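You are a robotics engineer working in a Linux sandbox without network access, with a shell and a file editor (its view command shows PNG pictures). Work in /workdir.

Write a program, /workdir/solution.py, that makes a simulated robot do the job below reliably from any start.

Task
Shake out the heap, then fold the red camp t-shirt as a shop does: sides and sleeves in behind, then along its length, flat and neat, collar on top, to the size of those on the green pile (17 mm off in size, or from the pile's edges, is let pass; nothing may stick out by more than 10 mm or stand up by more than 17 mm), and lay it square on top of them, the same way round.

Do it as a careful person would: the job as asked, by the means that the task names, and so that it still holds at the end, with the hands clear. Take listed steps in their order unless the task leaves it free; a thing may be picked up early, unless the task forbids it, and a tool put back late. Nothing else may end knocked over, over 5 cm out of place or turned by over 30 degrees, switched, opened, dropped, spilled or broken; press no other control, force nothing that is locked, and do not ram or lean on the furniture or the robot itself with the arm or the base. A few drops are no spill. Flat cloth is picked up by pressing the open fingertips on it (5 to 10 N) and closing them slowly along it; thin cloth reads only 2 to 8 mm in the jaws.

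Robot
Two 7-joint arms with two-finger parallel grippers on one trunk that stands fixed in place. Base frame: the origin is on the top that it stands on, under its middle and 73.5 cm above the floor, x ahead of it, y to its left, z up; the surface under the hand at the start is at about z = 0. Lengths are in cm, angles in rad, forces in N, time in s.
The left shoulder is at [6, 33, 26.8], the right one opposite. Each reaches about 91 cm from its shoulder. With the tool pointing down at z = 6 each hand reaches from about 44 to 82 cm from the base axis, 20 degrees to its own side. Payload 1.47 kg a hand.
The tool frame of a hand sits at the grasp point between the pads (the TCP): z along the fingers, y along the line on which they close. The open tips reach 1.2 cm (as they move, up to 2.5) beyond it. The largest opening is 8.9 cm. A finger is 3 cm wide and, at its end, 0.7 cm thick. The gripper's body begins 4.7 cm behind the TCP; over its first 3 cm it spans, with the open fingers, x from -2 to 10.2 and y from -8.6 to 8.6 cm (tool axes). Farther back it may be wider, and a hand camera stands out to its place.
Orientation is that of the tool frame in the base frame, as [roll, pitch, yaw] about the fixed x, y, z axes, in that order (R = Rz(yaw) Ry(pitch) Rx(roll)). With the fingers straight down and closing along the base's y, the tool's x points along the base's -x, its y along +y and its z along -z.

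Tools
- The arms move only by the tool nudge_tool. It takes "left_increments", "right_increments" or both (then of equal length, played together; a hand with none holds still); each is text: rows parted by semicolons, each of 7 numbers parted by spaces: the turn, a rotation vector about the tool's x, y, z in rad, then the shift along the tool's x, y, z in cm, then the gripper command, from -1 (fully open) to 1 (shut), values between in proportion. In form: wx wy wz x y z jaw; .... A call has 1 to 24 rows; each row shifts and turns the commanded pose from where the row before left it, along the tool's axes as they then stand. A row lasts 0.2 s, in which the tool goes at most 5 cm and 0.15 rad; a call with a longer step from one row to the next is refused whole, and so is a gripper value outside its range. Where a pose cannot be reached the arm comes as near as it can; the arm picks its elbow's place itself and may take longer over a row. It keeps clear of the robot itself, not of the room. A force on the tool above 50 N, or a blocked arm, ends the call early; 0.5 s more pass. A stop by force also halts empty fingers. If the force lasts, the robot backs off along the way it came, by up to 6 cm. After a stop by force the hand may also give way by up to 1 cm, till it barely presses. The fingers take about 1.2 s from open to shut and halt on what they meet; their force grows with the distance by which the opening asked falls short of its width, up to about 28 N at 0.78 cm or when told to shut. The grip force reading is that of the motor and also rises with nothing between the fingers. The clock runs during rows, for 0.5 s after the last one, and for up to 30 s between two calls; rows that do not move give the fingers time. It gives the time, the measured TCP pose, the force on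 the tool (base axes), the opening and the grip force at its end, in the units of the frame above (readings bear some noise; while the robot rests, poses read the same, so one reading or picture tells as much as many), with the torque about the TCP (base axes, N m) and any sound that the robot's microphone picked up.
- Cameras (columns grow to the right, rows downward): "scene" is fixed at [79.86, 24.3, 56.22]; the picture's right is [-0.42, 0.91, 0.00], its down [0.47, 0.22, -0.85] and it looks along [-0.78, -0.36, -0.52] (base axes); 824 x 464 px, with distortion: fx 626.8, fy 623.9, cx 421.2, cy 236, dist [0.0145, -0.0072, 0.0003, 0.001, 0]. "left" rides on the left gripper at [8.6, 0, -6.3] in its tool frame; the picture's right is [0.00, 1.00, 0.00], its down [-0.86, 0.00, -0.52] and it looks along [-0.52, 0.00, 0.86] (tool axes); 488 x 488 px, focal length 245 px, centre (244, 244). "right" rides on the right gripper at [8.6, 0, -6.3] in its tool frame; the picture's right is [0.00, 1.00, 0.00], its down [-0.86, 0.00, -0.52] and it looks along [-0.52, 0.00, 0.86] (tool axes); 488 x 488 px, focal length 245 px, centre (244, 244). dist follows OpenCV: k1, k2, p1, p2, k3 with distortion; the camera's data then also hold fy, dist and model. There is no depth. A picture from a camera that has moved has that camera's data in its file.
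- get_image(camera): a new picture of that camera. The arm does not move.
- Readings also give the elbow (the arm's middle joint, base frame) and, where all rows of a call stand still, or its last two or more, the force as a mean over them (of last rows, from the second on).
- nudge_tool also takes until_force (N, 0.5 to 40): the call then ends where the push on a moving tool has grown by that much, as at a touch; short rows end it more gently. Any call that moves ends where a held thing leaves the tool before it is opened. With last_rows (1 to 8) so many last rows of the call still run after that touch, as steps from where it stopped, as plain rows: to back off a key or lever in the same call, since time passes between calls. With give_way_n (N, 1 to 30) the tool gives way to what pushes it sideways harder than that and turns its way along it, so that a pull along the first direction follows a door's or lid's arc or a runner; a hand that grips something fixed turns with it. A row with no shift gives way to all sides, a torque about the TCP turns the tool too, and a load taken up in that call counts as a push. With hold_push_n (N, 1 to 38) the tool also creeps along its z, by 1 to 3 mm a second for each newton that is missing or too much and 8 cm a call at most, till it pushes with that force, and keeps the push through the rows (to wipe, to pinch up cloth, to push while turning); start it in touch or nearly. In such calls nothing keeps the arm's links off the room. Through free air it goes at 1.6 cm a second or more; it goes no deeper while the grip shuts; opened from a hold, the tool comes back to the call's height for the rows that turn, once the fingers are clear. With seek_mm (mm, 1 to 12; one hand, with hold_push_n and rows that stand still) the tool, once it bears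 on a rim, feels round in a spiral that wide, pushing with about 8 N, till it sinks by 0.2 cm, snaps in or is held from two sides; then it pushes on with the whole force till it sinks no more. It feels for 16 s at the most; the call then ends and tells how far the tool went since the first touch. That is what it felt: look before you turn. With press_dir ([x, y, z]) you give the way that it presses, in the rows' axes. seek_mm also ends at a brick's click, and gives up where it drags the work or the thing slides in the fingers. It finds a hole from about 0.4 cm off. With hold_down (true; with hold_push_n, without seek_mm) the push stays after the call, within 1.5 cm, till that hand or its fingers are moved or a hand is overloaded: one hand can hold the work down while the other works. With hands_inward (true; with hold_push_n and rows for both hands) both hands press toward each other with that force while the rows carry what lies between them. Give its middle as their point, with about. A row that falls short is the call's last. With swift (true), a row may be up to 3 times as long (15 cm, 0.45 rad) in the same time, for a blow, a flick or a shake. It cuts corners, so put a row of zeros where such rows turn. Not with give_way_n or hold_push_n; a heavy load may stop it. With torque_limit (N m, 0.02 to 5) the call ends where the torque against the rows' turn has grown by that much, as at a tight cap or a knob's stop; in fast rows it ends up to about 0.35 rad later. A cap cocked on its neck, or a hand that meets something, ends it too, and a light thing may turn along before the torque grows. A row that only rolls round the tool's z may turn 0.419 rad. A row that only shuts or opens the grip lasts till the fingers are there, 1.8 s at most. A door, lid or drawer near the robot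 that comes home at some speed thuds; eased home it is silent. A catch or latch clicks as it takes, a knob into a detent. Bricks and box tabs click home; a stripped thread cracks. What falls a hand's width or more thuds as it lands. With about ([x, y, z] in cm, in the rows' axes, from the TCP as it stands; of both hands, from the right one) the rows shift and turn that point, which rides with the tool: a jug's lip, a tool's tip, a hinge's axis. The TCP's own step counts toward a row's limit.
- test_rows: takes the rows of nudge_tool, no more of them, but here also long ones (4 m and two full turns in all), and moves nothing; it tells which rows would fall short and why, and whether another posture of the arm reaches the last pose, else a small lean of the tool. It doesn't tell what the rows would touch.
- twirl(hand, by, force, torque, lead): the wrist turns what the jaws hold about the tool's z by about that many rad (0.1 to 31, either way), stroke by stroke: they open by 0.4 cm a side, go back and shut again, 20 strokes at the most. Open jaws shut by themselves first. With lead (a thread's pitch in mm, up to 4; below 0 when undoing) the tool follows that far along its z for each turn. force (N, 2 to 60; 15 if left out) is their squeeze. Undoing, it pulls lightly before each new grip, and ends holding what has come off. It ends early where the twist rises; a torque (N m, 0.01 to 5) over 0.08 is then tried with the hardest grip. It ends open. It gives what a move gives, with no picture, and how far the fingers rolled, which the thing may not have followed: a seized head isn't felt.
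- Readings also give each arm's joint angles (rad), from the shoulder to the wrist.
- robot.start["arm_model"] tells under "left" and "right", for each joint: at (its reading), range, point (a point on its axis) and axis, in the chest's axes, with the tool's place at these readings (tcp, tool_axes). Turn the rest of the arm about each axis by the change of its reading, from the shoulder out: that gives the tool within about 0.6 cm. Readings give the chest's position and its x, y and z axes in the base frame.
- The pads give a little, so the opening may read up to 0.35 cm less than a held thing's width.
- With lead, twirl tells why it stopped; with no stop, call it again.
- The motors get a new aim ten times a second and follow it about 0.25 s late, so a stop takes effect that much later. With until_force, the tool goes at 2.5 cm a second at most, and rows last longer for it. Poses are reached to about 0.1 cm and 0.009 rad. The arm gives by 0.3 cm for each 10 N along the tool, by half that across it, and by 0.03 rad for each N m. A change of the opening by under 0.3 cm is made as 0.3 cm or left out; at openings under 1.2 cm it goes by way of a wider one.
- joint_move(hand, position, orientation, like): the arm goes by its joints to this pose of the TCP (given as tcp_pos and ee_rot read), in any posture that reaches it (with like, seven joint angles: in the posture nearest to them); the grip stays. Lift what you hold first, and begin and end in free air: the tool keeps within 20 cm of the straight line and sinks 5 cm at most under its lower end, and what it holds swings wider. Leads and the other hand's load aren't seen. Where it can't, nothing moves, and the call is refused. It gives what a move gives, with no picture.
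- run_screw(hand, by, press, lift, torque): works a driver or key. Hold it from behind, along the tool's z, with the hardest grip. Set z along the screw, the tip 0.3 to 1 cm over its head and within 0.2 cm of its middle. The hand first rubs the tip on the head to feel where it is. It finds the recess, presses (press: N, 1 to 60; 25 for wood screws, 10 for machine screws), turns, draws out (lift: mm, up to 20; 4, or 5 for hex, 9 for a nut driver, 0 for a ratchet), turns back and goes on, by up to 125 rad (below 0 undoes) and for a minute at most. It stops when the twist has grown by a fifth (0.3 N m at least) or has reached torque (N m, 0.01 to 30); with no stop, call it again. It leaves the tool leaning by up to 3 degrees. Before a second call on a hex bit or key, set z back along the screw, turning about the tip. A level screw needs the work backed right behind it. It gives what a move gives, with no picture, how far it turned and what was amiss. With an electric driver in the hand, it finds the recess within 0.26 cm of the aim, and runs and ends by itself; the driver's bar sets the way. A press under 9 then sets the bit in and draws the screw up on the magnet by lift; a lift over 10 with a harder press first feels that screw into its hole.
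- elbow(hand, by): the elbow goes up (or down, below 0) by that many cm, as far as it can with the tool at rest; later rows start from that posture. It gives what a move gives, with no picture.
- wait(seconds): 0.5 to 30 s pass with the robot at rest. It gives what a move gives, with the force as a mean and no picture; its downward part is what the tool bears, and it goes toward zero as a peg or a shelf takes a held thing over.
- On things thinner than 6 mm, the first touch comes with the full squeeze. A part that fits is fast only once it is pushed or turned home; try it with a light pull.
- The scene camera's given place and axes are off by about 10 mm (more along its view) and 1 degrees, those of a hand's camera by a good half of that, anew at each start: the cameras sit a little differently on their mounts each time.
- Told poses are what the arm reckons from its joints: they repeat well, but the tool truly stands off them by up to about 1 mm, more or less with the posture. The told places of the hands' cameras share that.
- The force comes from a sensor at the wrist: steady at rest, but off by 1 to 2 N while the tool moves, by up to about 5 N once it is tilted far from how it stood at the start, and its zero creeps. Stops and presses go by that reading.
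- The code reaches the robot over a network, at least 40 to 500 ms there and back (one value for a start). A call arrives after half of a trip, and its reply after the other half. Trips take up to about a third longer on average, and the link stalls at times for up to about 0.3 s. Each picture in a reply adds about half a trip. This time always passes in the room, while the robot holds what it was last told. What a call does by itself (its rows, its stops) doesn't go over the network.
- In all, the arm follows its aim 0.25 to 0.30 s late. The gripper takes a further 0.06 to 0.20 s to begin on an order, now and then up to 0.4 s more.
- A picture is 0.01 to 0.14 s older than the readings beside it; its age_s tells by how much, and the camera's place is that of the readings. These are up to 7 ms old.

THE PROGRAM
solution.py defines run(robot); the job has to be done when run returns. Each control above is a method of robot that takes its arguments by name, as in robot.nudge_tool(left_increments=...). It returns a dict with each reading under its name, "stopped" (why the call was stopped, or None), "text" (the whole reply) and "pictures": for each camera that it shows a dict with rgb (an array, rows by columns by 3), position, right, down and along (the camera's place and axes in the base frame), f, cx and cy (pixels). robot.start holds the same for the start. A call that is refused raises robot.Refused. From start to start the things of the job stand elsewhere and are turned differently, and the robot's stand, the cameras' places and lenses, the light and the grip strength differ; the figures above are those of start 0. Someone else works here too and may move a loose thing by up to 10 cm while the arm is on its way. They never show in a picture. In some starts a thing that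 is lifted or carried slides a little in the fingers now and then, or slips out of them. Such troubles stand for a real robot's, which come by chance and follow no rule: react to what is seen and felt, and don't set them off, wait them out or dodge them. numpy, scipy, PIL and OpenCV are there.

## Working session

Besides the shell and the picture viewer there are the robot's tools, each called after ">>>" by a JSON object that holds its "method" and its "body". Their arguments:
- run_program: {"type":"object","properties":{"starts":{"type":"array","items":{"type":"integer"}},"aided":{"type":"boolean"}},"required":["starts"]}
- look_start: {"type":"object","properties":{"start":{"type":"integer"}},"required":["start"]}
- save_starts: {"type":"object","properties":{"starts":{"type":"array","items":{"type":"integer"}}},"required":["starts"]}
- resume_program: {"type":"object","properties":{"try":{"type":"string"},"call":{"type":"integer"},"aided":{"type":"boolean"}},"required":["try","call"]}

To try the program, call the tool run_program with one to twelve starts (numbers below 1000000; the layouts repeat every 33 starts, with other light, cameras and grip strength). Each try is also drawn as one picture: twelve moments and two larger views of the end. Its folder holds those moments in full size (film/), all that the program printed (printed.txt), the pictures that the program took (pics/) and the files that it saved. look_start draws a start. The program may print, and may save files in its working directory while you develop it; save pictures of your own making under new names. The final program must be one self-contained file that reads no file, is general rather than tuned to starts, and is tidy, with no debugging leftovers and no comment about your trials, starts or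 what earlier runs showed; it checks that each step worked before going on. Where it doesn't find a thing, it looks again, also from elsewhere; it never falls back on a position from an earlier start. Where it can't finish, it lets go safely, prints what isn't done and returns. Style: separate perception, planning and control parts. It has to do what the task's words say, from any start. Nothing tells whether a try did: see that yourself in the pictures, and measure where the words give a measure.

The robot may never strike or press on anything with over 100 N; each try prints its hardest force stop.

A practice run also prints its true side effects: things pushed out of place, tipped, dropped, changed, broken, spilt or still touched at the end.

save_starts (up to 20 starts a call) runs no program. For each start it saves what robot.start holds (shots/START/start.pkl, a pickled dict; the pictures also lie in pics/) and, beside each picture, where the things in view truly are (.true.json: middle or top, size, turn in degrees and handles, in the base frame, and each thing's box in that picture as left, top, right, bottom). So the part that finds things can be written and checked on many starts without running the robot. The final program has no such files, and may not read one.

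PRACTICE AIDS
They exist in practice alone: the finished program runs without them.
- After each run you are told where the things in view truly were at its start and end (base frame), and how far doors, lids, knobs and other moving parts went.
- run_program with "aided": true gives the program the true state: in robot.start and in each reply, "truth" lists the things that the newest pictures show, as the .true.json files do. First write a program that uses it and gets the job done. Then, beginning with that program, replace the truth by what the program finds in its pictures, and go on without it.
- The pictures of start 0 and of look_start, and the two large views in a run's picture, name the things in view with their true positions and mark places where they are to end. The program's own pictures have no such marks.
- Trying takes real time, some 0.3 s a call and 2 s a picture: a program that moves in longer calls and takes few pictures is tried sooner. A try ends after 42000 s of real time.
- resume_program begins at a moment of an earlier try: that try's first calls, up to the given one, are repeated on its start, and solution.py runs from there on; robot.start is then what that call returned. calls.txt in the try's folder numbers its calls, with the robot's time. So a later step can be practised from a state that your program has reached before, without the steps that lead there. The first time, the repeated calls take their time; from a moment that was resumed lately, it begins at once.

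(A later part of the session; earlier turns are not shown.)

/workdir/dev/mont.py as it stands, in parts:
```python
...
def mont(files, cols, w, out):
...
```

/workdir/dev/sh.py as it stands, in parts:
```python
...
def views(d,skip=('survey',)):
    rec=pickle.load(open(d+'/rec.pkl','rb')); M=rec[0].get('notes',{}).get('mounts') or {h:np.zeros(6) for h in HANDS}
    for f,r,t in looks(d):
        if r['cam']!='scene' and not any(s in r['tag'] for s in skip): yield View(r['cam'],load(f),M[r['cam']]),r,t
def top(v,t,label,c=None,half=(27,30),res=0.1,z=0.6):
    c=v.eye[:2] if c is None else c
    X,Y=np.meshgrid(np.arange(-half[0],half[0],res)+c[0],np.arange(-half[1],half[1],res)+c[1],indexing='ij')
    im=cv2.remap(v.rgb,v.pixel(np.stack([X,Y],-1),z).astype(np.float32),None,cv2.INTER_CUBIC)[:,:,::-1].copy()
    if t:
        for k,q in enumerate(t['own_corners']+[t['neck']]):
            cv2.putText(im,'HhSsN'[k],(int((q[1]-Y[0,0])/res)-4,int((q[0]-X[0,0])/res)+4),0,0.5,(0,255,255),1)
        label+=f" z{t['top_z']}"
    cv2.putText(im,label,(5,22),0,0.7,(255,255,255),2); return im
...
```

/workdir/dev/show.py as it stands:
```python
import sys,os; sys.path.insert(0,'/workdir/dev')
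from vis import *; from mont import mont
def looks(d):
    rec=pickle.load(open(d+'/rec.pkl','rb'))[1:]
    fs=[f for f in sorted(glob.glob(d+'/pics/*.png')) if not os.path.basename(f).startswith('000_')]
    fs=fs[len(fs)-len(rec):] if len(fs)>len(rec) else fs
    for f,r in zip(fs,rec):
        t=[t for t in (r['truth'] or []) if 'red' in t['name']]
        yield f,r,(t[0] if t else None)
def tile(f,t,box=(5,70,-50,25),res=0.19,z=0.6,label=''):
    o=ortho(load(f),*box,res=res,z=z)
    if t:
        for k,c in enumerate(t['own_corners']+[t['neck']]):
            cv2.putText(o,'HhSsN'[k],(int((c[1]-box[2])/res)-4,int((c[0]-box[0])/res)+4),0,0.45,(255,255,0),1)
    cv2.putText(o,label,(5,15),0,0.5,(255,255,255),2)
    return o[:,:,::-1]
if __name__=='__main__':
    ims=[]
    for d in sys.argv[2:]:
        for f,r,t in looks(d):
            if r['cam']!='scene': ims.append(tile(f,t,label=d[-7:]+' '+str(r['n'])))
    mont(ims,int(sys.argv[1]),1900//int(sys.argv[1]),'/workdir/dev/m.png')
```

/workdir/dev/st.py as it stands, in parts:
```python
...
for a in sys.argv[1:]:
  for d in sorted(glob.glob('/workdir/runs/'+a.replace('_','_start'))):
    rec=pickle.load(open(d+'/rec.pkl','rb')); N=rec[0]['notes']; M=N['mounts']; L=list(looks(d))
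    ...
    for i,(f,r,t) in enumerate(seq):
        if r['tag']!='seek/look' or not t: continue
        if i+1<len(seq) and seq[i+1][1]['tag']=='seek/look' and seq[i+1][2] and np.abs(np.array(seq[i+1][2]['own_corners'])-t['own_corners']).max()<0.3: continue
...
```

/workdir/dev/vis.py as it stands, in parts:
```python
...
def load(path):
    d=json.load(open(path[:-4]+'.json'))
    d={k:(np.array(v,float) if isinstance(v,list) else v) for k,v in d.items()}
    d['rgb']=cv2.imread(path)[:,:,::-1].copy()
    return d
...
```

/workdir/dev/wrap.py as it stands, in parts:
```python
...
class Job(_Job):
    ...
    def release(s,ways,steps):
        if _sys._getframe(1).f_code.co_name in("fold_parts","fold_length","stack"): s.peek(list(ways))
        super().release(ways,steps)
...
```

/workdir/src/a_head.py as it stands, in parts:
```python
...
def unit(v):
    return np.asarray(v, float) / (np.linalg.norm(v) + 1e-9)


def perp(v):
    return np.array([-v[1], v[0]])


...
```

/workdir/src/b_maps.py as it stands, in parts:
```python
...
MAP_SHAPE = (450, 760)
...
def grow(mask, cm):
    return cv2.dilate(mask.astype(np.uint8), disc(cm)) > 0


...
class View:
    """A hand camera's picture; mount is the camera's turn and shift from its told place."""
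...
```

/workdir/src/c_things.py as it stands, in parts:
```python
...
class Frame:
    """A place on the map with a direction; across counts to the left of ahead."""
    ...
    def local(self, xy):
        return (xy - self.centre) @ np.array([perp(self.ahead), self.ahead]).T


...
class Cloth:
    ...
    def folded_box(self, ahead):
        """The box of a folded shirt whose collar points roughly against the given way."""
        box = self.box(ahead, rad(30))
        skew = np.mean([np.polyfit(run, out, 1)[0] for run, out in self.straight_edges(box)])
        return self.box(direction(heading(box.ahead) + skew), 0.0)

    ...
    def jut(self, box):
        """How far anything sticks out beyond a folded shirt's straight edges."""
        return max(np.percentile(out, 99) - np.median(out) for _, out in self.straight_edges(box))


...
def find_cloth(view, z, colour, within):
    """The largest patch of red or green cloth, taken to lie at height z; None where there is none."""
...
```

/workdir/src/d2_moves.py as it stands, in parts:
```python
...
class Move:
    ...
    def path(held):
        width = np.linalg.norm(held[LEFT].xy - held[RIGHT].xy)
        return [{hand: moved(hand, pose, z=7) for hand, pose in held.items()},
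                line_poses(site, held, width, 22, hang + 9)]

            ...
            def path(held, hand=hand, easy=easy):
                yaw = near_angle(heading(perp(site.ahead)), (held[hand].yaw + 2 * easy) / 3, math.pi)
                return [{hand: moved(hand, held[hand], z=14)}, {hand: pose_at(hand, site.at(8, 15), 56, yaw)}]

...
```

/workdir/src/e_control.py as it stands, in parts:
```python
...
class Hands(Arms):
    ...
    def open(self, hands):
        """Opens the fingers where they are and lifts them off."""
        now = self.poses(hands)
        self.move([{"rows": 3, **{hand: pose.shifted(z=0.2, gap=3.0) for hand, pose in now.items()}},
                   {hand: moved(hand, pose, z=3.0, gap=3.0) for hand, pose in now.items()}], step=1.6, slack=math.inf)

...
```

View /workdir/dev/m.png

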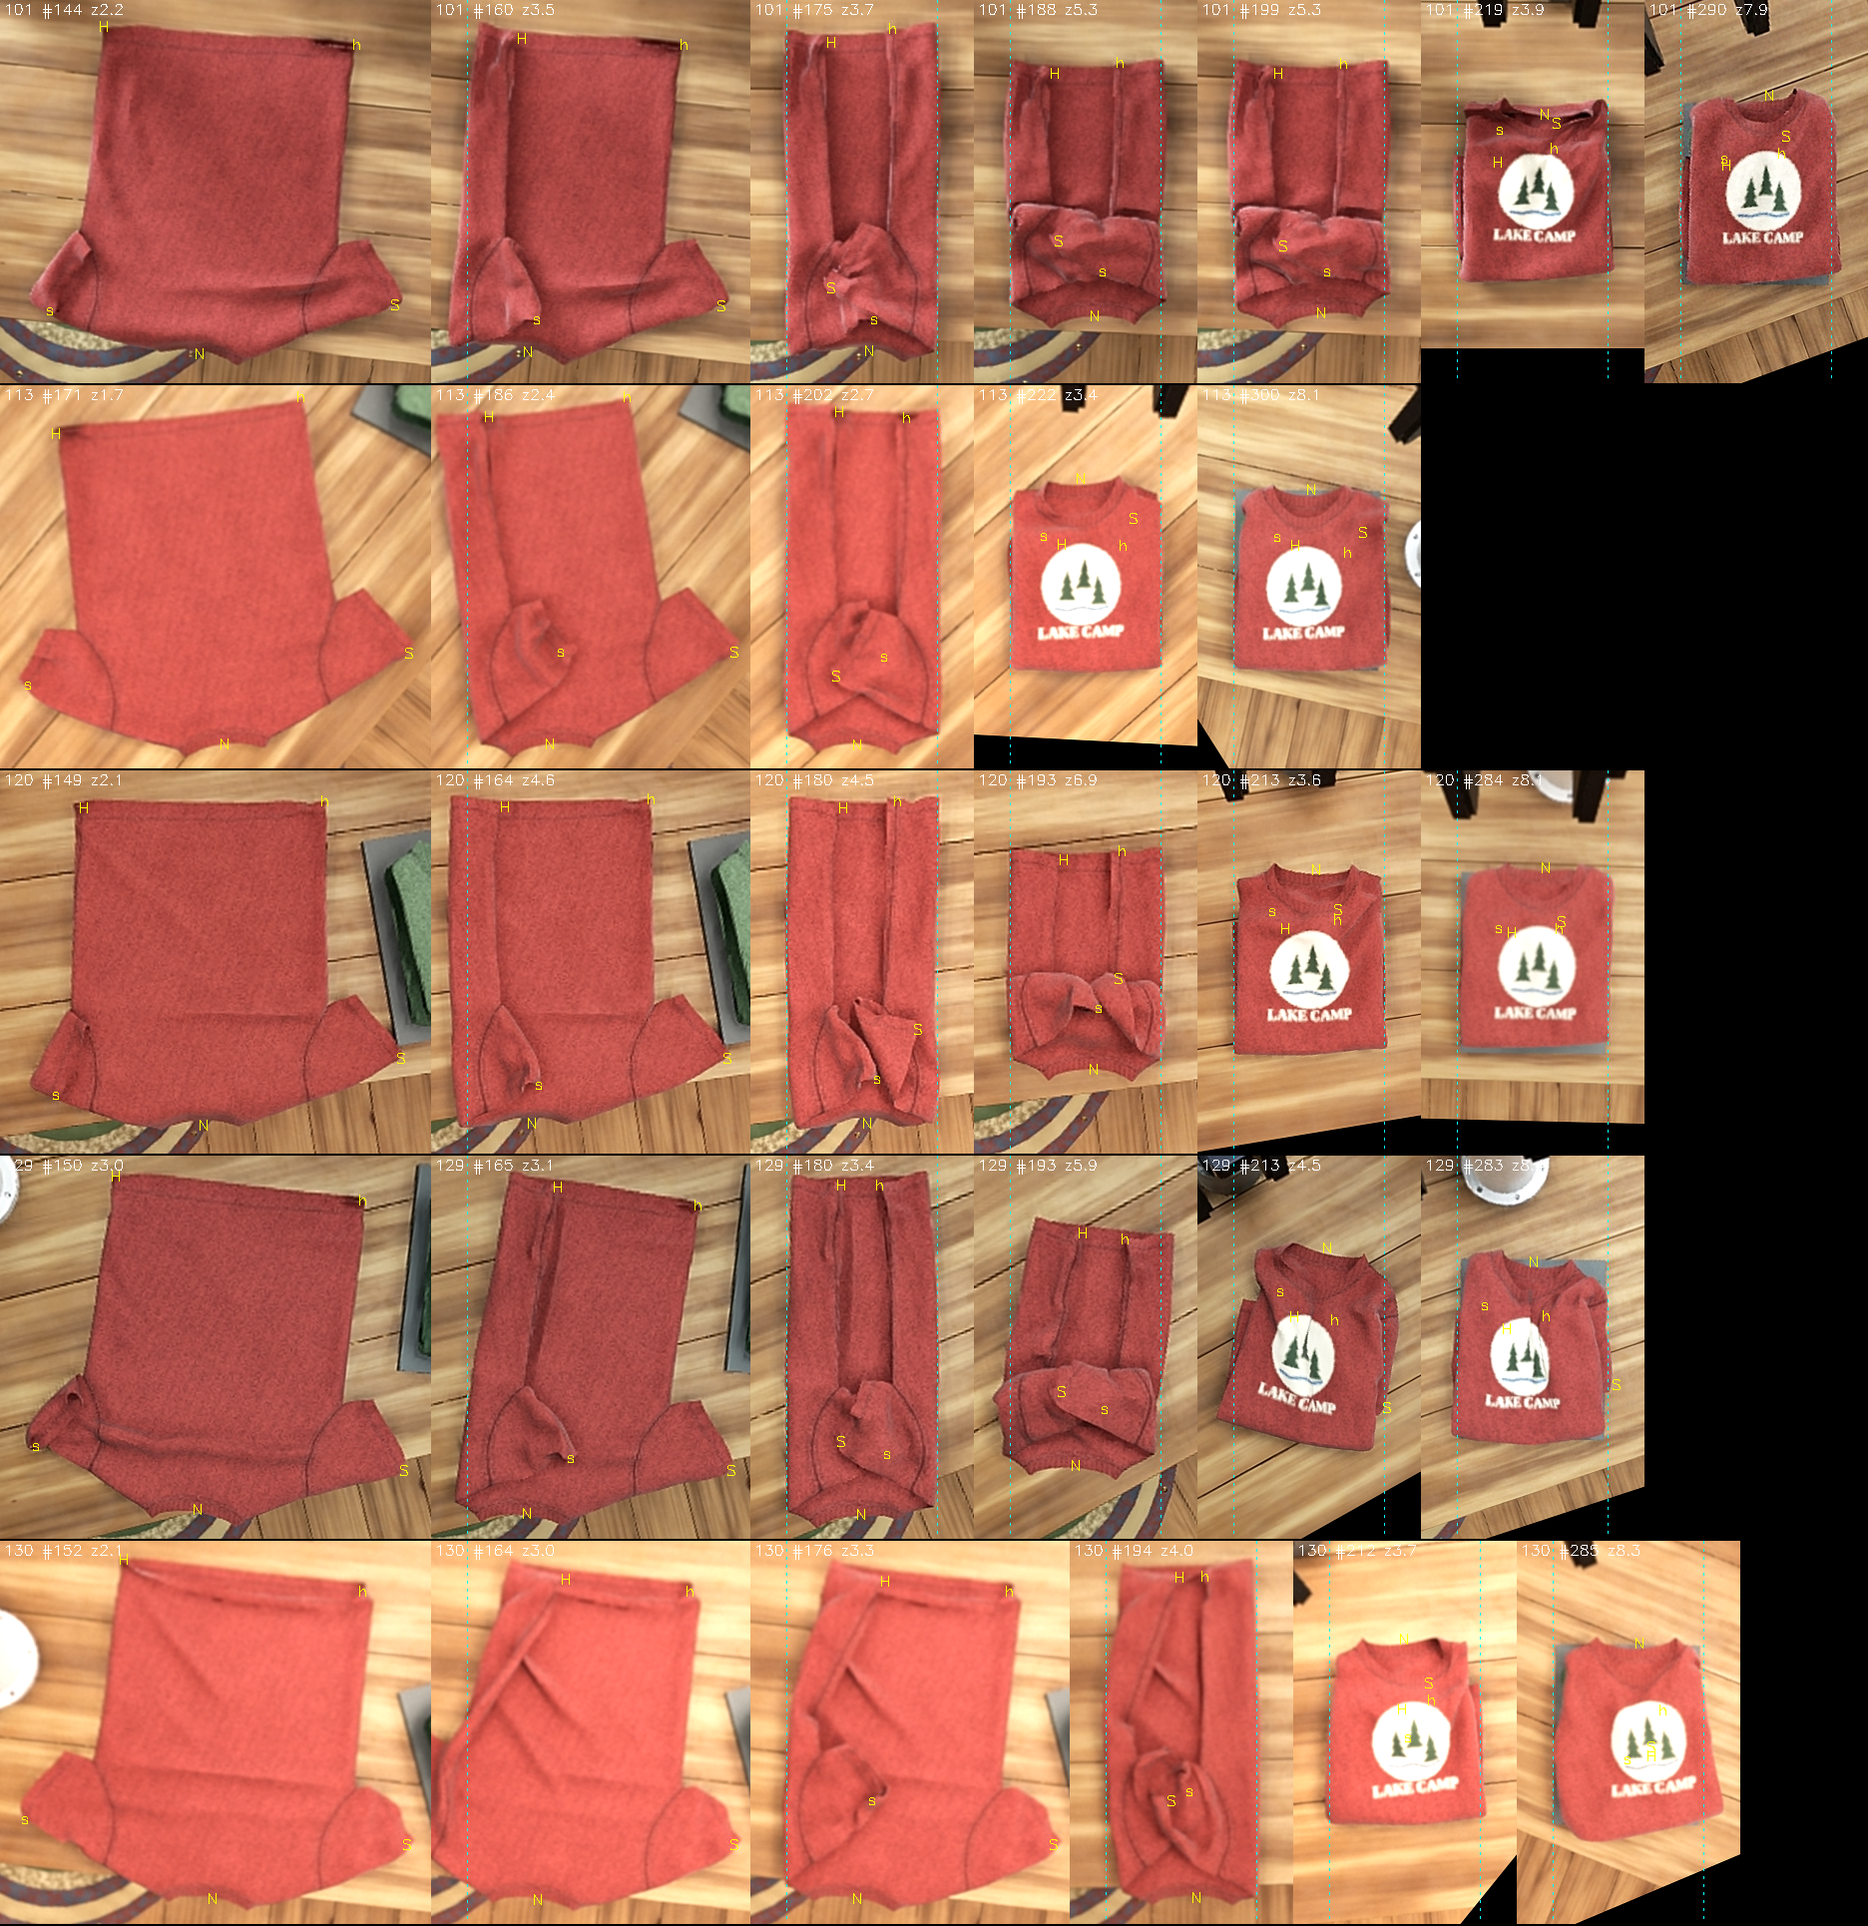

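```bash
cd /workdir && ls runs | sed 's/_.*//' | uniq -c | tail -14 | tr '\n' ' '; cat > dev/pk.py <<'EOF'
from sh import *
"packet statistics: corners in the packet's frame (across, from the fold) after the length fold and on the pile"
import glob
for a in sys.argv[1:]:
  for d in sorted(glob.glob('/workdir/runs/'+a+'*')):
    try: rec=pickle.load(open(d+'/rec.pkl','rb')); N=rec[0]['notes']; M=N['mounts']; ahead=N['folding']['ahead']
    except Exception: continue
    table=np.unpackbits(N['table'])[:np.prod(MAP_SHAPE)].reshape(MAP_SHAPE).astype(bool); last=None
    for f,r,t in looks(d):
        if r['tag']!='seek/look' or not t: continue
        v=View(r['cam'],load(f),M[r['cam']]); on=t['top_z']>7
        if v.eye[2]>48.5: continue
        c=find_cloth(v,6.9 if on else 1.8,'red',grow(table,6))
        if not c or not c.whole: continue
        try: b=c.folded_box(N['pile']['ahead'] if on else ahead)
        except Setback: continue
        Q=b.local(np.array(t['own_corners'])[:,:2]); Q[:,1]=b.length/2-Q[:,1]
        if last is not None and last[0]==on and np.abs(last[1]-Q).max()<1: continue
        last=(on,Q)
        print(d[-12:].replace('start',''),r['n'],'pile ' if on else 'table',f"{b.width:.1f}x{b.length:.1f} jut {c.jut(b):.1f} z{t['top_z']}",'  '.join(f"{k}({q[0]:5.1f},{q[1]:4.1f})" for k,q in zip('HhSs',Q)))
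EOF
python3 dev/pk.py 034 035 036 037 038
```

```text
     12 024       9 025       4 026      12 028       1 029       1 030      12 031      12 032       1 033       1 034      12 035      12 036      12 037      12 038 /034_14 22 table 20.0x23.2 jut 0.2 z4.0 H( -5.9,15.9)  h(  4.6,15.4)  S(  1.9,16.8)  s( -2.9,17.0)
/034_14 40 pile  19.7x21.4 jut 0.4 z9.3 H( -5.4,15.3)  h(  4.7,14.6)  S(  1.8,15.1)  s( -2.7,15.0)
/035_67 158 table 18.7x23.9 jut 0.4 z4.0 H( -3.1,15.2)  h(  5.6,14.6)  S( -1.7,17.9)  s(  3.8,15.4)
/035_67 174 pile  19.4x20.7 jut 0.3 z9.7 H( -2.4,13.0)  h(  5.6,13.5)  S( -1.0,12.5)  s(  4.0,14.2)
/035_68 143 table 18.1x22.9 jut 0.4 z4.4 H( -2.5,14.9)  h( -0.3,14.7)  S( -2.2,14.7)  s(  4.3,15.9)
/035_68 159 pile  18.0x22.1 jut 0.5 z9.6 H( -2.8,14.1)  h( -0.6,13.8)  S( -2.5,14.0)  s(  4.2,15.6)
/035_72 158 table 16.5x22.5 jut 0.2 z4.5 H( -3.0,17.0)  h(  0.7,14.0)  S(  3.2,15.7)  s(  3.7, 9.7)
/035_72 174 pile  17.3x21.4 jut 0.4 z9.8 H( -3.1,14.3)  h(  1.3,11.4)  S(  3.3,13.2)  s(  4.0, 8.2)
/035_81 285 table 17.2x23.5 jut 0.3 z4.1 H( -0.9,15.6)  h(  2.2,14.8)  S(  3.6,17.5)  s(  4.3,15.4)
/035_81 301 pile  17.4x22.4 jut 0.3 z8.7 H( -1.3,15.1)  h(  2.1,13.8)  S(  2.9,16.8)  s(  3.5,14.8)
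/035_87 163 table 17.9x23.7 jut 1.3 z3.8 H( -2.2,15.2)  h(  1.9,16.0)  S(  9.2,14.9)  s(  1.6,12.8)
/035_87 179 pile  18.4x22.5 jut 1.5 z8.9 H( -2.7,15.0)  h(  1.7,15.8)  S(  9.8,15.0)  s(  1.8,12.4)
/035_96 214 table 17.6x23.6 jut 0.2 z3.6 H( -5.0,15.7)  h(  2.2,15.3)  S( -0.0,18.2)  s(  3.9,12.8)
/036_41 191 table 18.4x23.3 jut 0.3 z3.9 H( -3.8,16.2)  h(  3.7,13.9)  S(  2.5,16.7)  s( -3.2,15.5)
/036_43 255 table 20.0x23.4 jut 0.5 z3.4 H( -2.6,15.9)  h(  5.9,16.2)  S(  1.1,16.8)  s( -2.8,16.6)
/036_43 271 pile  20.1x22.5 jut 0.5 z8.7 H( -2.3,15.2)  h(  6.2,15.7)  S(  1.4,15.7)  s( -2.4,15.8)
/036_55 321 table 19.3x22.4 jut 0.2 z3.9 H( -2.2,16.6)  h(  2.7,16.3)  S(  7.4,12.5)  s(  1.1,13.0)
/036_55 337 pile  19.2x22.5 jut 0.4 z8.8 H( -2.2,16.4)  h(  2.3,15.8)  S(  7.2,12.3)  s(  0.9,12.0)
/036_63 380 table 19.6x25.1 jut 1.0 z4.3 H( -3.3,15.1)  h(  5.6,14.5)  S( -3.6,18.8)  s(  3.9,13.4)
038_101 219 table 19.3x22.1 jut 0.2 z3.9 H( -4.5,14.7)  h(  2.8,16.3)  S(  3.1,19.3)  s( -3.9,18.7)
038_103 347 table 20.8x22.1 jut 0.4 z4.1 H( -5.6,15.9)  h(  3.6,17.6)  S(  9.9, 5.4)  s( -5.2,17.0)
038_103 365 pile  20.5x22.0 jut 1.6 z8.7 H( -5.9,15.2)  h(  3.2,17.5)  S( 10.4, 9.2)  s( -5.5,16.1)
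038_111 235 table 21.3x24.1 jut 0.5 z4.6 H( -2.9,15.1)  h(  5.1,14.7)  S(  4.6,16.7)  s( -5.2,14.9)
038_111 255 pile  22.7x24.2 jut 1.2 z9.2 H( -0.4, 8.4)  h(  4.7,14.1)  S(  4.2,13.7)  s( -6.1,11.0)
038_113 222 table 18.8x23.3 jut 0.5 z3.4 H( -3.2,15.6)  h(  4.5,15.5)  S(  5.8,18.8)  s( -5.3,16.6)
038_113 242 pile  18.9x21.9 jut 0.4 z10.0 H( -1.9,14.4)  h(  4.2,14.1)  S(  6.2,16.5)  s( -4.0,16.0)
038_114 411 table 21.3x23.0 jut 0.9 z4.2 H( -3.5,16.1)  h(  8.9,16.6)  S(  4.8,13.7)  s( -4.6,11.9)
038_114 429 pile  21.3x21.6 jut 0.5 z9.1 H( -1.2,15.4)  h(  7.9,16.0)  S(  5.0,12.4)  s( -4.1,11.2)
038_116 205 table 20.9x23.3 jut 0.7 z3.5 H( -3.0,15.3)  h(  6.5,15.5)  S(  0.3,14.8)  s( -3.9,15.2)
038_116 223 pile  21.1x22.8 jut 0.7 z8.5 H( -2.6,14.7)  h(  6.8,15.5)  S(  0.6,14.4)  s( -3.3,14.7)
038_117 209 table 19.9x21.8 jut 1.3 z5.2 H( -2.5,16.3)  h(  2.4,16.2)  S( -2.7,12.0)  s( -3.7, 7.8)
038_117 228 pile  21.3x22.2 jut 1.0 z9.9 H( -2.0,16.1)  h(  2.3,15.1)  S( -2.5, 9.9)  s( -4.9, 7.4)
038_119 321 table 20.0x22.3 jut 0.3 z4.1 H( -2.2,16.8)  h(  4.9,16.9)  S(  6.2,15.2)  s( -0.0,14.1)
038_119 340 pile  20.1x21.8 jut 0.5 z9.1 H( -1.7,15.9)  h(  4.5,16.4)  S(  5.9,14.8)  s(  0.8,13.1)
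038_119 392 pile  20.0x22.4 jut 0.4 z7.7 H( -1.6,16.7)  h(  5.1,16.6)  S(  6.5,15.0)  s(  1.9,13.5)
038_120 213 table 18.7x22.8 jut 0.2 z3.6 H( -3.1,15.5)  h(  3.7,16.4)  S(  3.6,17.7)  s( -4.5,17.7)
038_120 232 pile  18.9x21.8 jut 0.4 z9.3 H( -3.1,13.7)  h(  2.7,14.5)  S(  2.9,15.5)  s( -4.7,14.5)
038_124 281 table 22.0x23.6 jut 0.8 z4.6 H( -3.8,15.0)  h(  6.9,15.6)  S(  8.4,16.6)  s( -5.0,10.5)
038_124 301 pile  22.1x22.4 jut 0.7 z9.2 H( -3.6,14.9)  h(  6.9,15.5)  S(  8.6,16.3)  s( -4.6, 9.7)
038_129 213 table 19.8x23.5 jut 0.4 z4.5 H( -3.4,14.6)  h(  1.6,15.5)  S( 10.4, 6.2)  s( -5.8,17.5)
038_129 231 pile  19.4x22.5 jut 0.8 z8.7 H( -2.7,13.9)  h(  1.9,15.5)  S( 10.7, 7.0)  s( -5.7,16.5)
038_130 212 table 19.4x22.4 jut 0.5 z3.7 H( -0.4,14.1)  h(  3.3,15.1)  S(  2.9,17.3)  s(  0.4,10.5)
038_130 231 pile  19.9x23.7 jut 0.6 z9.2 H(  1.7, 9.5)  h(  3.8,15.2)  S(  1.8,10.8)  s( -1.3, 9.3)
```

```bash
cd /workdir/dev && cat side.py | head -50; python3 side.py '038*'; cat spy.py
```

```text
"signed error of the side folds (outward positive) against the plan"
import sys,re; sys.path.insert(0,'/workdir/dev')
from sh import *
for d in sorted(sum((glob.glob('/workdir/runs/'+p) for p in sys.argv[1:]),[])):
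    rec=pickle.load(open(d+'/rec.pkl','rb')); N=rec[0]['notes']; T=np.unpackbits(N['table']).reshape(MAP_SHAPE)>0
    log=open(d+'/log.txt').read().split('\n'); folds=[int(l[1:l.index(']')]) for l in log if re.search('fold_(side|parts)/carry',l)]
    if not folds: continue
    L={r['n']:(f,r,t) for f,r,t in looks(d) if 'seek' in r['tag']}; A=np.array(N['folding']['ahead']); half=N['pile']['width']/2; S=None; k=0; done=set()
    def cl(n,z): f,r,t=L[n]; return find_cloth(View(r['cam'],load(f),N['mounts'][r['cam']]),z,'red',grow(T,6)),t
    def line(n): return [l for l in log if l.startswith(f'[{n}]')][0]
    for n in folds:
        a=max(m for m in L if m<n); b=min([m for m in L if m>n],default=None)
        if b is None or a in done: continue
        done.add(a); c,t=cl(a,0.5); c2,t2=cl(b,0.8)
        C,C2=np.array(t['own_corners'])[:,:2],np.array(t2['own_corners'])[:,:2]; mvd=np.linalg.norm(C2-C,axis=1)
        side=RIGHT if mvd[0]+mvd[3]>mvd[1]+mvd[2] else LEFT
        if side==RIGHT and np.linalg.norm(C[0]-C[1])>27:
            h=find_hem(c,-A)
            if not h: continue
            S,_=fit_spread(c,h,T)
        if not S: continue
        F=S.frame(); o=F.outward(side); hf=half
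        if side==LEFT: hf-=np.clip(np.median(half_widths(c,F,RIGHT)-half),-0.8,0.8)
        try: e=[(c2.edge(p,o)-p)@o for p in (F.at(SIDE[side]*hf,x) for x in (2,8,14,20,26,32,36))]
        except Setback: continue
        mv=[(c2.edge(p,-o)-c.edge(p,-o))@o for p in (F.at(0,x) for x in (3,20))]
        P=lambda n:{h:np.array(eval(p)) for h,p in re.findall(r'\| ([lr]) (\[[^]]*\])',line(n))}
        k=n
        while not re.search('take/take|pinch/|/pinch|/take ',line(k)): k-=1
        p0,p1=P(k),P(n); hh=min(p0,key=lambda h:F.local(p0[h][:2])[1]+100*(p0[h][2]>9))
        print(d[-11:].replace('start',''),side[0],' '.join(f'{x:4.1f}' for x in e),'| other',np.round(mv,1),'w%.3f'%np.linalg.norm(S.axes[0]),re.findall(r'g0\.\d+',line(k)),'hem',hh,F.local(p0[hh][:2]).round(1),'corner moved %.1f'%mvd[int(side==LEFT)], 'z',C.shape and t['own_corners'][int(side==LEFT)][2])
38_101 r  0.4  0.7  0.4  0.3  0.2  0.3  0.4 | other [0.1 0.2] w1.013 ['g0.2', 'g0.39'] hem l [-14.1   3.9] corner moved 11.5 z 0.8
38_101 l  0.2  0.6  0.4  0.2  0.3 -0.0 -0.1 | other [0.2 0. ] w1.013 ['g0.27', 'g0.27'] hem r [14.2  2.1] corner moved 12.4 z 1.4
38_103 r  0.3  0.3 -0.1 -0.2 -0.5 -0.9 -1.3 | other [0.  0.1] w1.009 ['g0.28', 'g0.36'] hem l [-13.9   3.8] corner moved 11.6 z 1.6
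38_103 l  0.4  0.3 -0.1 -0.4 -0.5 -0.7 -1.1 | other [0.1 0. ] w1.009 ['g0.24', 'g0.36'] hem l [14.   2.9] corner moved 10.6 z 1.5
38_111 r -1.4 -0.9 -0.9 -0.8 -0.8 -1.0 -0.7 | other [-0.8 -0.2] w0.996 ['g0.42', 'g0.57'] hem l [-13.7   3.3] corner moved 13.1 z 0.7
38_111 l  0.3  0.4  0.1 -0.2 -0.8 -1.1 -1.7 | other [-0.1 -0.7] w0.996 ['g0.3', 'g0.23'] hem r [14.8  2.9] corner moved 11.9 z 2.1
38_113 r -0.6 -0.6 -0.4 -0.4 -0.4 -0.3 -0.2 | other [0.1 0.2] w1.020 ['g0.28', 'g0.28'] hem l [-13.9   2.7] corner moved 13.3 z 1.6
38_113 l  0.2  0.5  0.5  0.2  0.3  0.4  0.5 | other [-0.2 -0.1] w1.020 ['g0.19', 'g0.25'] hem r [14.1  3.4] corner moved 9.4 z 0.2
38_114 r -1.4 -0.9 -0.6 -0.3 -0.5 -0.2 -0.1 | other [0.  0.3] w0.996 ['g0.27', 'g0.27'] hem l [-14.1   3.6] corner moved 13.4 z 1.3
38_114 l -1.6 -0.6 -0.3  0.2  0.3  0.3  0.1 | other [-0.3 -0.1] w0.996 ['g0.24', 'g0.27'] hem r [13.3  2.4] corner moved 9.2 z 1.5
38_116 r -1.8 -1.0 -0.2 -0.1 -0.7 -0.3 -0.5 | other [-0.   0.2] w0.987 ['g0.25', 'g0.35'] hem l [-14.3   2.9] corner moved 14.5 z 1.6
38_116 l  0.5  0.9  1.3  1.3  1.2  1.0  0.6 | other [-0.4 -0.2] w0.987 ['g0.25', 'g0.25'] hem r [13.9  3.2] corner moved 8.5 z 0.6
38_117 r -0.3 -0.0 -0.1 -0.2 -0.5 -0.6 -1.2 | other [ 0.2 -0. ] w0.999 ['g0.25', 'g0.33'] hem l [-14.2   2.9] corner moved 12.1 z 0.7
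38_117 l -1.5 -1.4 -1.5 -1.9 -2.4 -2.9 -9.7 | other [ 0.  -0.6] w0.999 ['g0.28', 'g0.4'] hem r [14.1  3.2] corner moved 14.1 z 1.3
38_119 r -0.8 -0.2  0.1  0.3  0.2  0.5  0.7 | other [0.3 0.2] w1.000 ['g0.32', 'g0.43'] hem l [-13.8   3.3] corner moved 12.1 z 0.9
38_119 l  0.7  0.6  0.5  0.3 -0.2 -0.3 -0.6 | other [-0.2 -0. ] w1.000 ['g0.23', 'g0.23'] hem r [14.   2.8] corner moved 11.2 z 1.0
38_120 r  0.1  0.4  0.6  0.4  0.1  0.1 -0.0 | other [0.3 0.2] w1.013 ['g0.24', 'g0.36'] hem l [-14.    3.4] corner moved 11.7 z 1.4
38_120 l  0.1  0.2 -0.2 -0.4 -0.4 -0.0  0.1 | other [ 0.  -0.1] w1.013 ['g0.32', 'g0.24'] hem r [14.1  2.8] corner moved 11.5 z 0.6
38_124 r -1.5 -0.7 -0.6 -0.6 -0.7 -1.0 -1.1 | other [-0. -0.] w1.016 ['g0.19', 'g0.27'] hem l [-14.6   3.2] corner moved 13.2 z 1.1
38_124 l  0.9  0.5  0.3 -0.1 -0.5 -1.0 -2.1 | other [-0.  -0.5] w1.016 ['g0.42', 'g0.23'] hem r [14.3  3.1] corner moved 9.5 z 1.3
38_129 r -2.0 -1.8 -1.4 -0.9 -0.8 -0.7 -0.5 | other [-0.8 -0.1] w1.022 ['g0.29', 'g0.43'] hem l [-14.4   8.9] corner moved 14.5 z 1.1
38_129 l -0.6 -0.1  0.1  0.1 -0.0 -0.1 -0.3 | other [-0.2 -0. ] w1.022 ['g0.29', 'g0.32'] hem r [15.   2.8] corner moved 13.1 z 1.6
38_130 r -0.9 -0.2  1.2  2.0 11.2 10.2  6.5 | other [0.  0.1] w1.021 ['g0.52'] hem r [-13.9   3.1] corner moved 14.7 z 1.5
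38_130 r -1.1 -0.3  0.9  1.3  0.9  0.6  0.0 | other [-0.  -0.1] w1.021 ['g0.24'] hem r [-17.4  32.1] corner moved 0.1 z 1.7
38_130 l -0.8 -0.6 -0.4 -0.2 -0.3 -0.4 -0.4 | other [-0.4 -0.3] w1.021 ['g0.28', 'g0.24'] hem r [14.6  5.3] corner moved 12.7 z 1.4
import pickle as _pk, time as _tm, sys as _sys
class Spy:
    "development wrapper: logs calls and truth to files"
    def __init__(s,robot):
        s.r=robot; s.start=robot.start; s.Refused=robot.Refused; s.n=0; s.t0=_tm.time(); s.f=open("log.txt","w"); s.rec=[]; s.truth=None; s.pile=None; s.notes={}
        s.take(robot.start); s.rec.append(dict(n=0,kind="start",truth=robot.start.get("truth"),notes=s.notes))
    def take(s,rep):
        for t in rep.get("truth") or []:
            if "red" in t["name"]: s.truth=t
            if "green" in t["name"] and t["centre"][2]>3: s.pile=t
    def log(s,*a): s.f.write(" ".join(map(str,a))+"\n"); s.f.flush()
    def tag(s):
        f=_sys._getframe(2); names=[]
        while f and f.f_code.co_name!="run":
            if f.f_code.co_name not in("move","picture","<listcomp>","<dictcomp>","<genexpr>"): names.append(f.f_code.co_name)
            f=f.f_back
        return "/".join(names[:2][::-1])
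    def __getattr__(s,name):
        fn=getattr(s.r,name)
        def call(**kw):
            try: rep=fn(**kw)
            except s.Refused as e:
                s.log(f"[-] REFUSED {name} {s.tag()}",kw.get("hand"),[round(x) for x in kw.get("position",[])],str(e)[:100]); raise
            s.n+=1; s.take(rep); tag=s.tag()
            if name=="get_image":
                s.log(f"[{s.n}] look {kw['camera']} {tag}",s.truth and [s.truth[k] for k in("own_corners","neck","lies_open","top_z")])
                s.rec.append(dict(n=s.n,kind="look",tag=tag,cam=kw["camera"],truth=rep.get("truth")))
                _pk.dump(s.rec,open("rec.pkl","wb"))
            elif name=="test_rows":
                s.log(f"[{s.n}] test {tag}",*[k[0]+" "+v[v.find("("):][:110] for k,v in rep.items() if "fall short" in k])
            elif "t" in rep:
                s.log(f"[{s.n}] {tag} t={rep['t']} real={_tm.time()-s.t0:.0f}",*[f"| {h[0]} {[round(x,1) for x in rep[h+'_tcp_pos']]} F{rep[h+'_wrist_force']} g{rep[h+'_finger_gap']} e{rep[h+'_elbow'][2]:.0f} j{rep[h+'_joint angles'][2]:.1f},{rep[h+'_joint angles'][6]:.1f}".replace(", ",",") for h in ("left","right")],
                      "STOP "+str(rep["stopped"])[:150] if rep["stopped"] else "",*[l[:220] for l in rep["text"].split("\n") if "short" in l or "sound" in l or "slid" in l])
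            return rep
        return call
```

```bash
cd /workdir/dev && cat > pe.py <<'EOF'
"corner positions (across, z) before the fold, held at the end, and after the release"
import sys,re; sys.path.insert(0,'/workdir/dev')
from sh import *
for d in sorted(sum((glob.glob('/workdir/runs/'+p) for p in sys.argv[1:]),[])):
    rec=pickle.load(open(d+'/rec.pkl','rb')); N=rec[0]['notes']; L=[x for x in looks(d) if x[2]]
    log=open(d+'/log.txt').read().split('\n')
    def line(n): return [l for l in log if l.startswith(f'[{n}]')][0]
    P=lambda n:{h:np.array(eval(p)) for h,p in re.findall(r'\| ([lr]) (\[[^]]*\])',line(n))}
    F=None
    for i,(f,r,t) in enumerate(L):
        if 'peek' in r['tag'] and 'peek' not in L[i-1][1]['tag'] and 'fold_parts' in line(r['n']-1):
            b=L[i-1][2]; a=next(x for x in L[i:] if 'peek' not in x[1]['tag'])[2]
            B,H,A=(np.array(x['own_corners']) for x in (b,t,a))
            if np.linalg.norm(B[0]-B[1])>27: ah=perp(unit(B[0,:2]-B[1,:2])); ah*=np.sign(ah@N['folding']['ahead']); F=Frame((B[0,:2]+B[1,:2])/2,ah)
            mv=np.linalg.norm(A-B,axis=1); k=0 if mv[0]+mv[3]>mv[1]+mv[2] else 1; s=3-k; sg=1 if k else -1
            g=lambda X,j:f"({sg*F.local(X[j,:2])[0]:5.1f},{F.local(X[j,:2])[1]:4.1f},{X[j,2]:3.1f})"
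            p=P(r['n']-1); hands=sorted(p.values(),key=lambda q:F.local(q[:2])[1])
            print(d[-3:],'rl'[k],'hem',g(B,k),g(H,k),g(A,k),'tcp',g(np.array(hands),0),'| slv',g(B,s),g(H,s),g(A,s),'tcp',g(np.array(hands),1))
EOF
python3 pe.py '038*'
```

```text
101 r hem ( 15.9,-0.0,0.8) (  4.3, 1.2,2.3) (  4.4, 0.8,1.9) tcp (  4.3, 3.6,3.5) | slv ( 20.0,36.0,1.2) (  1.1,35.7,3.0) ( -0.0,35.6,1.7) tcp (  1.5,32.3,4.0)
101 l hem ( 15.9, 0.0,1.4) (  4.4,-0.8,2.2) (  3.5,-0.7,1.3) tcp (  3.1, 1.9,3.4) | slv ( 22.9,32.3,0.1) ( -4.2,31.5,1.5) ( -5.3,31.5,2.2) tcp ( -4.9,29.7,4.0)
103 r hem ( 15.6,-0.0,1.6) (  5.1,-0.1,1.5) (  3.9, 0.1,1.5) tcp (  4.2, 2.9,3.5) | slv ( 24.5,32.4,1.3) ( -0.9,33.0,2.8) ( -3.3,32.5,2.3) tcp ( -1.2,32.3,4.0)
103 l hem ( 15.5,-0.1,1.5) (  6.5,-0.2,2.1) (  4.9,-0.8,1.2) tcp (  4.7, 2.3,3.5) | slv ( 19.0,33.9,1.7) ( -1.5,33.0,2.4) ( -3.2,32.3,2.1) tcp ( -1.8,30.8,4.0)
111 r hem ( 15.7, 0.0,0.7) (  5.5,-0.0,1.4) (  2.5,-0.3,1.3) tcp (  3.6, 2.8,3.3) | slv ( 19.3,35.5,1.0) ( -0.9,34.2,2.7) ( -2.6,33.4,2.9) tcp ( -1.2,30.3,3.9)
111 l hem ( 16.8, 1.0,2.1) (  5.7, 1.1,3.4) (  4.9, 0.4,1.6) tcp (  5.6, 2.7,3.7) | slv ( 20.4,33.8,1.5) (  2.5,33.3,2.9) ( -0.4,33.2,3.6) tcp (  2.5,30.7,4.0)
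113 r hem ( 15.5, 0.0,1.6) (  4.6,-0.5,0.7) (  2.2,-0.1,1.0) tcp (  4.1, 2.7,3.4) | slv ( 23.5,30.6,0.1) ( -1.8,30.7,1.5) ( -2.5,30.4,1.5) tcp ( -2.5,31.0,3.9)
113 l hem ( 15.4,-0.0,0.2) (  7.2, 0.5,2.5) (  6.1, 0.6,2.1) tcp (  5.1, 3.4,3.4) | slv ( 23.9,33.6,0.2) ( -2.3,33.3,1.5) ( -3.1,32.9,2.0) tcp ( -2.7,31.6,3.8)
114 r hem ( 15.2,-0.0,1.3) (  4.4, 0.2,1.6) (  1.8, 0.6,1.7) tcp (  3.6, 3.2,3.3) | slv ( 24.7,32.6,0.2) ( -2.3,33.6,1.5) ( -3.3,33.0,1.6) tcp ( -2.9,32.3,3.8)
114 l hem ( 15.2,-0.1,1.5) (  7.4,-0.6,1.8) (  6.1,-1.0,1.5) tcp (  6.4, 2.3,3.5) | slv ( 18.6,30.4,0.1) (  1.9,29.7,1.4) (  2.1,29.4,2.7) tcp (  0.8,29.9,3.8)
116 r hem ( 15.3, 0.0,1.6) (  3.9,-0.2,1.7) (  0.8, 0.1,1.8) tcp (  3.1, 2.4,3.3) | slv ( 23.9,31.2,0.1) ( -3.6,31.4,2.2) ( -5.0,30.9,1.6) tcp ( -4.2,30.1,4.0)
116 l hem ( 15.5,-0.1,0.6) (  7.2,-0.2,2.1) (  7.0,-0.3,2.0) tcp (  5.7, 2.8,3.4) | slv ( 22.4,28.3,0.4) (  1.8,28.3,2.3) (  0.3,28.6,2.7) tcp (  1.0,30.7,3.7)
117 r hem ( 15.3,-0.0,0.7) (  5.1,-0.2,1.5) (  3.1, 0.2,1.5) tcp (  3.8, 2.4,3.3) | slv ( 21.3,33.9,1.3) ( -2.4,33.2,2.5) ( -3.3,33.5,1.0) tcp ( -2.8,31.1,3.8)
117 l hem ( 15.2, 0.1,1.3) (  5.2, 0.8,2.6) (  1.1, 1.2,1.0) tcp (  4.6, 2.6,3.4) | slv ( 21.8,33.6,0.1) (  0.3,34.2,1.5) ( -8.2,32.7,2.6) tcp (  0.1,31.7,3.7)
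119 r hem ( 15.2, 0.0,0.9) (  5.7,-0.1,2.1) (  3.1, 0.4,0.4) tcp (  4.9, 3.5,3.4) | slv ( 23.6,35.2,1.3) ( -0.5,35.1,3.3) ( -2.1,35.1,1.9) tcp ( -0.9,32.8,4.0)
119 l hem ( 15.0,-0.1,1.0) (  5.5, 0.6,2.0) (  3.7, 0.1,1.4) tcp (  3.4, 2.7,3.5) | slv ( 23.3,33.2,0.2) ( -4.4,32.6,1.4) ( -5.1,32.4,1.8) tcp ( -5.0,31.4,3.8)
120 r hem ( 15.2,-0.0,1.4) (  4.6, 0.5,1.8) (  3.4, 0.3,0.7) tcp (  4.7, 2.8,3.4) | slv ( 19.4,35.9,1.3) (  1.1,35.2,2.6) ( -0.0,35.1,1.8) tcp (  2.0,31.4,4.1)
120 l hem ( 14.9,-0.3,0.6) (  4.5,-0.3,1.7) (  3.4,-0.5,1.8) tcp (  2.5, 2.3,3.5) | slv ( 23.7,32.5,0.1) (  5.4,27.9,1.8) (  5.4,28.1,1.6) tcp ( -1.1,25.1,3.9)
124 r hem ( 15.8,-0.0,1.1) (  4.0, 1.3,2.6) (  2.6, 0.9,2.5) tcp (  3.5, 2.9,3.4) | slv ( 23.5,34.2,-0.1) ( -3.3,34.0,1.3) ( -3.7,33.8,1.7) tcp ( -4.0,31.9,4.1)
124 l hem ( 15.9, 0.1,1.3) (  5.8, 0.4,3.1) (  6.3, 0.6,1.8) tcp (  5.5, 2.8,3.5) | slv ( 21.1,34.2,2.0) (  0.8,34.1,2.1) ( -1.9,34.5,2.0) tcp (  1.0,31.8,3.8)
129 r hem ( 15.6,-0.0,1.1) (  4.2, 0.5,3.4) (  1.2, 0.0,1.8) tcp (  3.1, 8.0,3.3) | slv ( 22.1,34.6,1.7) ( -0.4,34.5,3.3) ( -3.9,33.5,1.8) tcp (  0.1,31.3,4.0)
129 l hem ( 16.6, 0.5,1.6) (  5.2, 0.4,2.7) (  3.5, 0.1,1.2) tcp (  4.7, 2.3,3.4) | slv ( 24.0,33.2,0.1) ( -2.6,32.4,2.1) ( -2.9,31.9,1.9) tcp ( -3.0,30.8,4.0)
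130 r hem ( 15.1, 0.0,1.5) (  2.0, 0.2,2.4) (  0.5, 0.6,1.7) tcp (-40.3,-28.5,30.5) | slv ( 22.9,33.9,0.3) ( 21.3,29.0,0.3) ( 21.3,29.0,0.3) tcp (  1.7, 2.6,3.5)
130 r hem (  0.5, 0.6,1.7) (  0.5, 0.8,1.6) (  0.5, 0.8,1.6) tcp (-40.3,-28.5,30.5) | slv ( 21.3,29.0,0.3) (  1.7,29.5,1.2) ( -1.7,28.1,3.3) tcp (  0.1,31.4,4.0)
130 l hem ( 15.1, 0.0,1.4) (  2.8, 0.7,1.0) (  2.4, 0.5,0.9) tcp (  2.5, 4.6,3.4) | slv ( 24.8,30.8,0.1) (  0.7,29.3,2.4) ( -1.8,28.7,3.4) tcp ( -2.5,26.2,3.9)
```

```bash
cd /workdir/dev && cat > lf.py <<'EOF'
"the strip's collar end before the length fold with the places where the fingers shut, and the peeks"
import sys,re; sys.path.insert(0,'/workdir/dev')
from sh import *
rows=[]
for d in sorted(sum((glob.glob('/workdir/runs/'+p.replace('_','_start')) for p in sys.argv[1:]),[])):
    rec=pickle.load(open(d+'/rec.pkl','rb')); N=rec[0]['notes']; L=[x for x in looks(d) if x[2]]
    log=open(d+'/log.txt').read().split('\n')
    def line(n): return ([l for l in log if l.startswith(f'[{n}]')]+[''])[0]
    P=lambda n:{h:np.array(eval(p)) for h,p in re.findall(r'\| ([lr]) (\[[^]]*\])',line(n))}
    for i,(f,r,t) in enumerate(L):
        if 'peek' in r['tag'] and 'peek' not in L[i-1][1]['tag'] and 'fold_length' in line(r['n']-1):
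            k=r['n']-1
            while 'take/take' not in line(k): k-=1
            p=P(k); f0,r0,t0=L[i-1]; v=View(r0['cam'],load(f0),N['mounts'][r0['cam']]); c=(p['l'][:2]+p['r'][:2])/2-[4,0]
            im=top(v,t0,d[-3:]+' '+' '.join(re.findall(r'g0\.\d+',line(k))),c=c,half=(11,14),res=0.06,z=1.2); im=np.clip(im*1.3,0,255).astype(np.uint8)
            a=unit(p['l'][:2]-p['r'][:2])
            for q in p.values(): cv2.line(im,*[tuple(((q[:2]+s*1.5*a-c+[11,14])[::-1]/0.06).round().astype(int).tolist()) for s in(1,-1)],(0,255,0),2)
            rows.append(np.hstack([im]+[cv2.resize(cv2.imread(x[0]),(im.shape[0],)*2) for x in L[i:i+2]]))
            print(d[-3:],line(r['n']-1)[:200]); print('   ',t['own_corners'],t['top_z'])
mont(rows,2 if len(rows)>4 else 1,950 if len(rows)>4 else 1200,'/workdir/dev/m.png')
EOF
python3 lf.py 038_103 038_129 038_117 038_113
```

```text
103 [334] fold_length/carry t=687.6 real=7713 | l [26.9,14.0,3.8] F[-0.5,-0.4,0.4] g0.2 e56 j-0.1,1.0 | r [17.2,2.8,3.7] F[0.2,0.6,2.1] g0.32 e52 j1.9,0.5 
    [[21.8, 2.4, 0.7], [27.1, 10.4, 0.5], [40.4, 6.6, 0.8], [21.3, 3.4, 0.4]] 4.1
113 [209] fold_length/carry t=455.1 real=5340 | l [29.6,-4.2,3.6] F[0.3,-0.4,1.8] g0.43 e53 j-0.8,3.0 | r [30.3,-19.9,3.8] F[-0.4,0.4,1.0] g0.37 e56 j0.4,2.3 
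    [[34.8, -15.7, 0.6], [34.8, -7.8, 0.9], [31.4, -6.7, 0.1], [33.9, -17.8, 1.2]] 3.3
117 [195] fold_length/carry t=428.2 real=4846 | l [17.5,-0.3,3.5] F[0.4,-0.9,0.2] g0.2 e55 j1.7,3.1 | r [19.9,-14.4,3.9] F[-0.1,0.4,0.1] g0.28 e55 j0.6,3.0 
    [[22.9, -10.3, 1.0], [23.3, -5.3, 1.4], [27.3, -10.7, 0.9], [31.5, -11.9, 1.0]] 5.3
129 [200] fold_length/carry t=384.5 real=4508 | l [25.1,8.8,3.7] F[0.0,0.3,0.3] g0.29 e56 j-0.4,1.2 | r [13.8,-3.2,3.7] F[0.3,0.7,0.1] g0.36 e44 j1.7,0.0 
    [[22.6, -2.8, 1.3], [25.4, 1.4, 0.8], [38.3, 1.8, 0.8], [19.0, -2.7, 0.1]] 4.5
```

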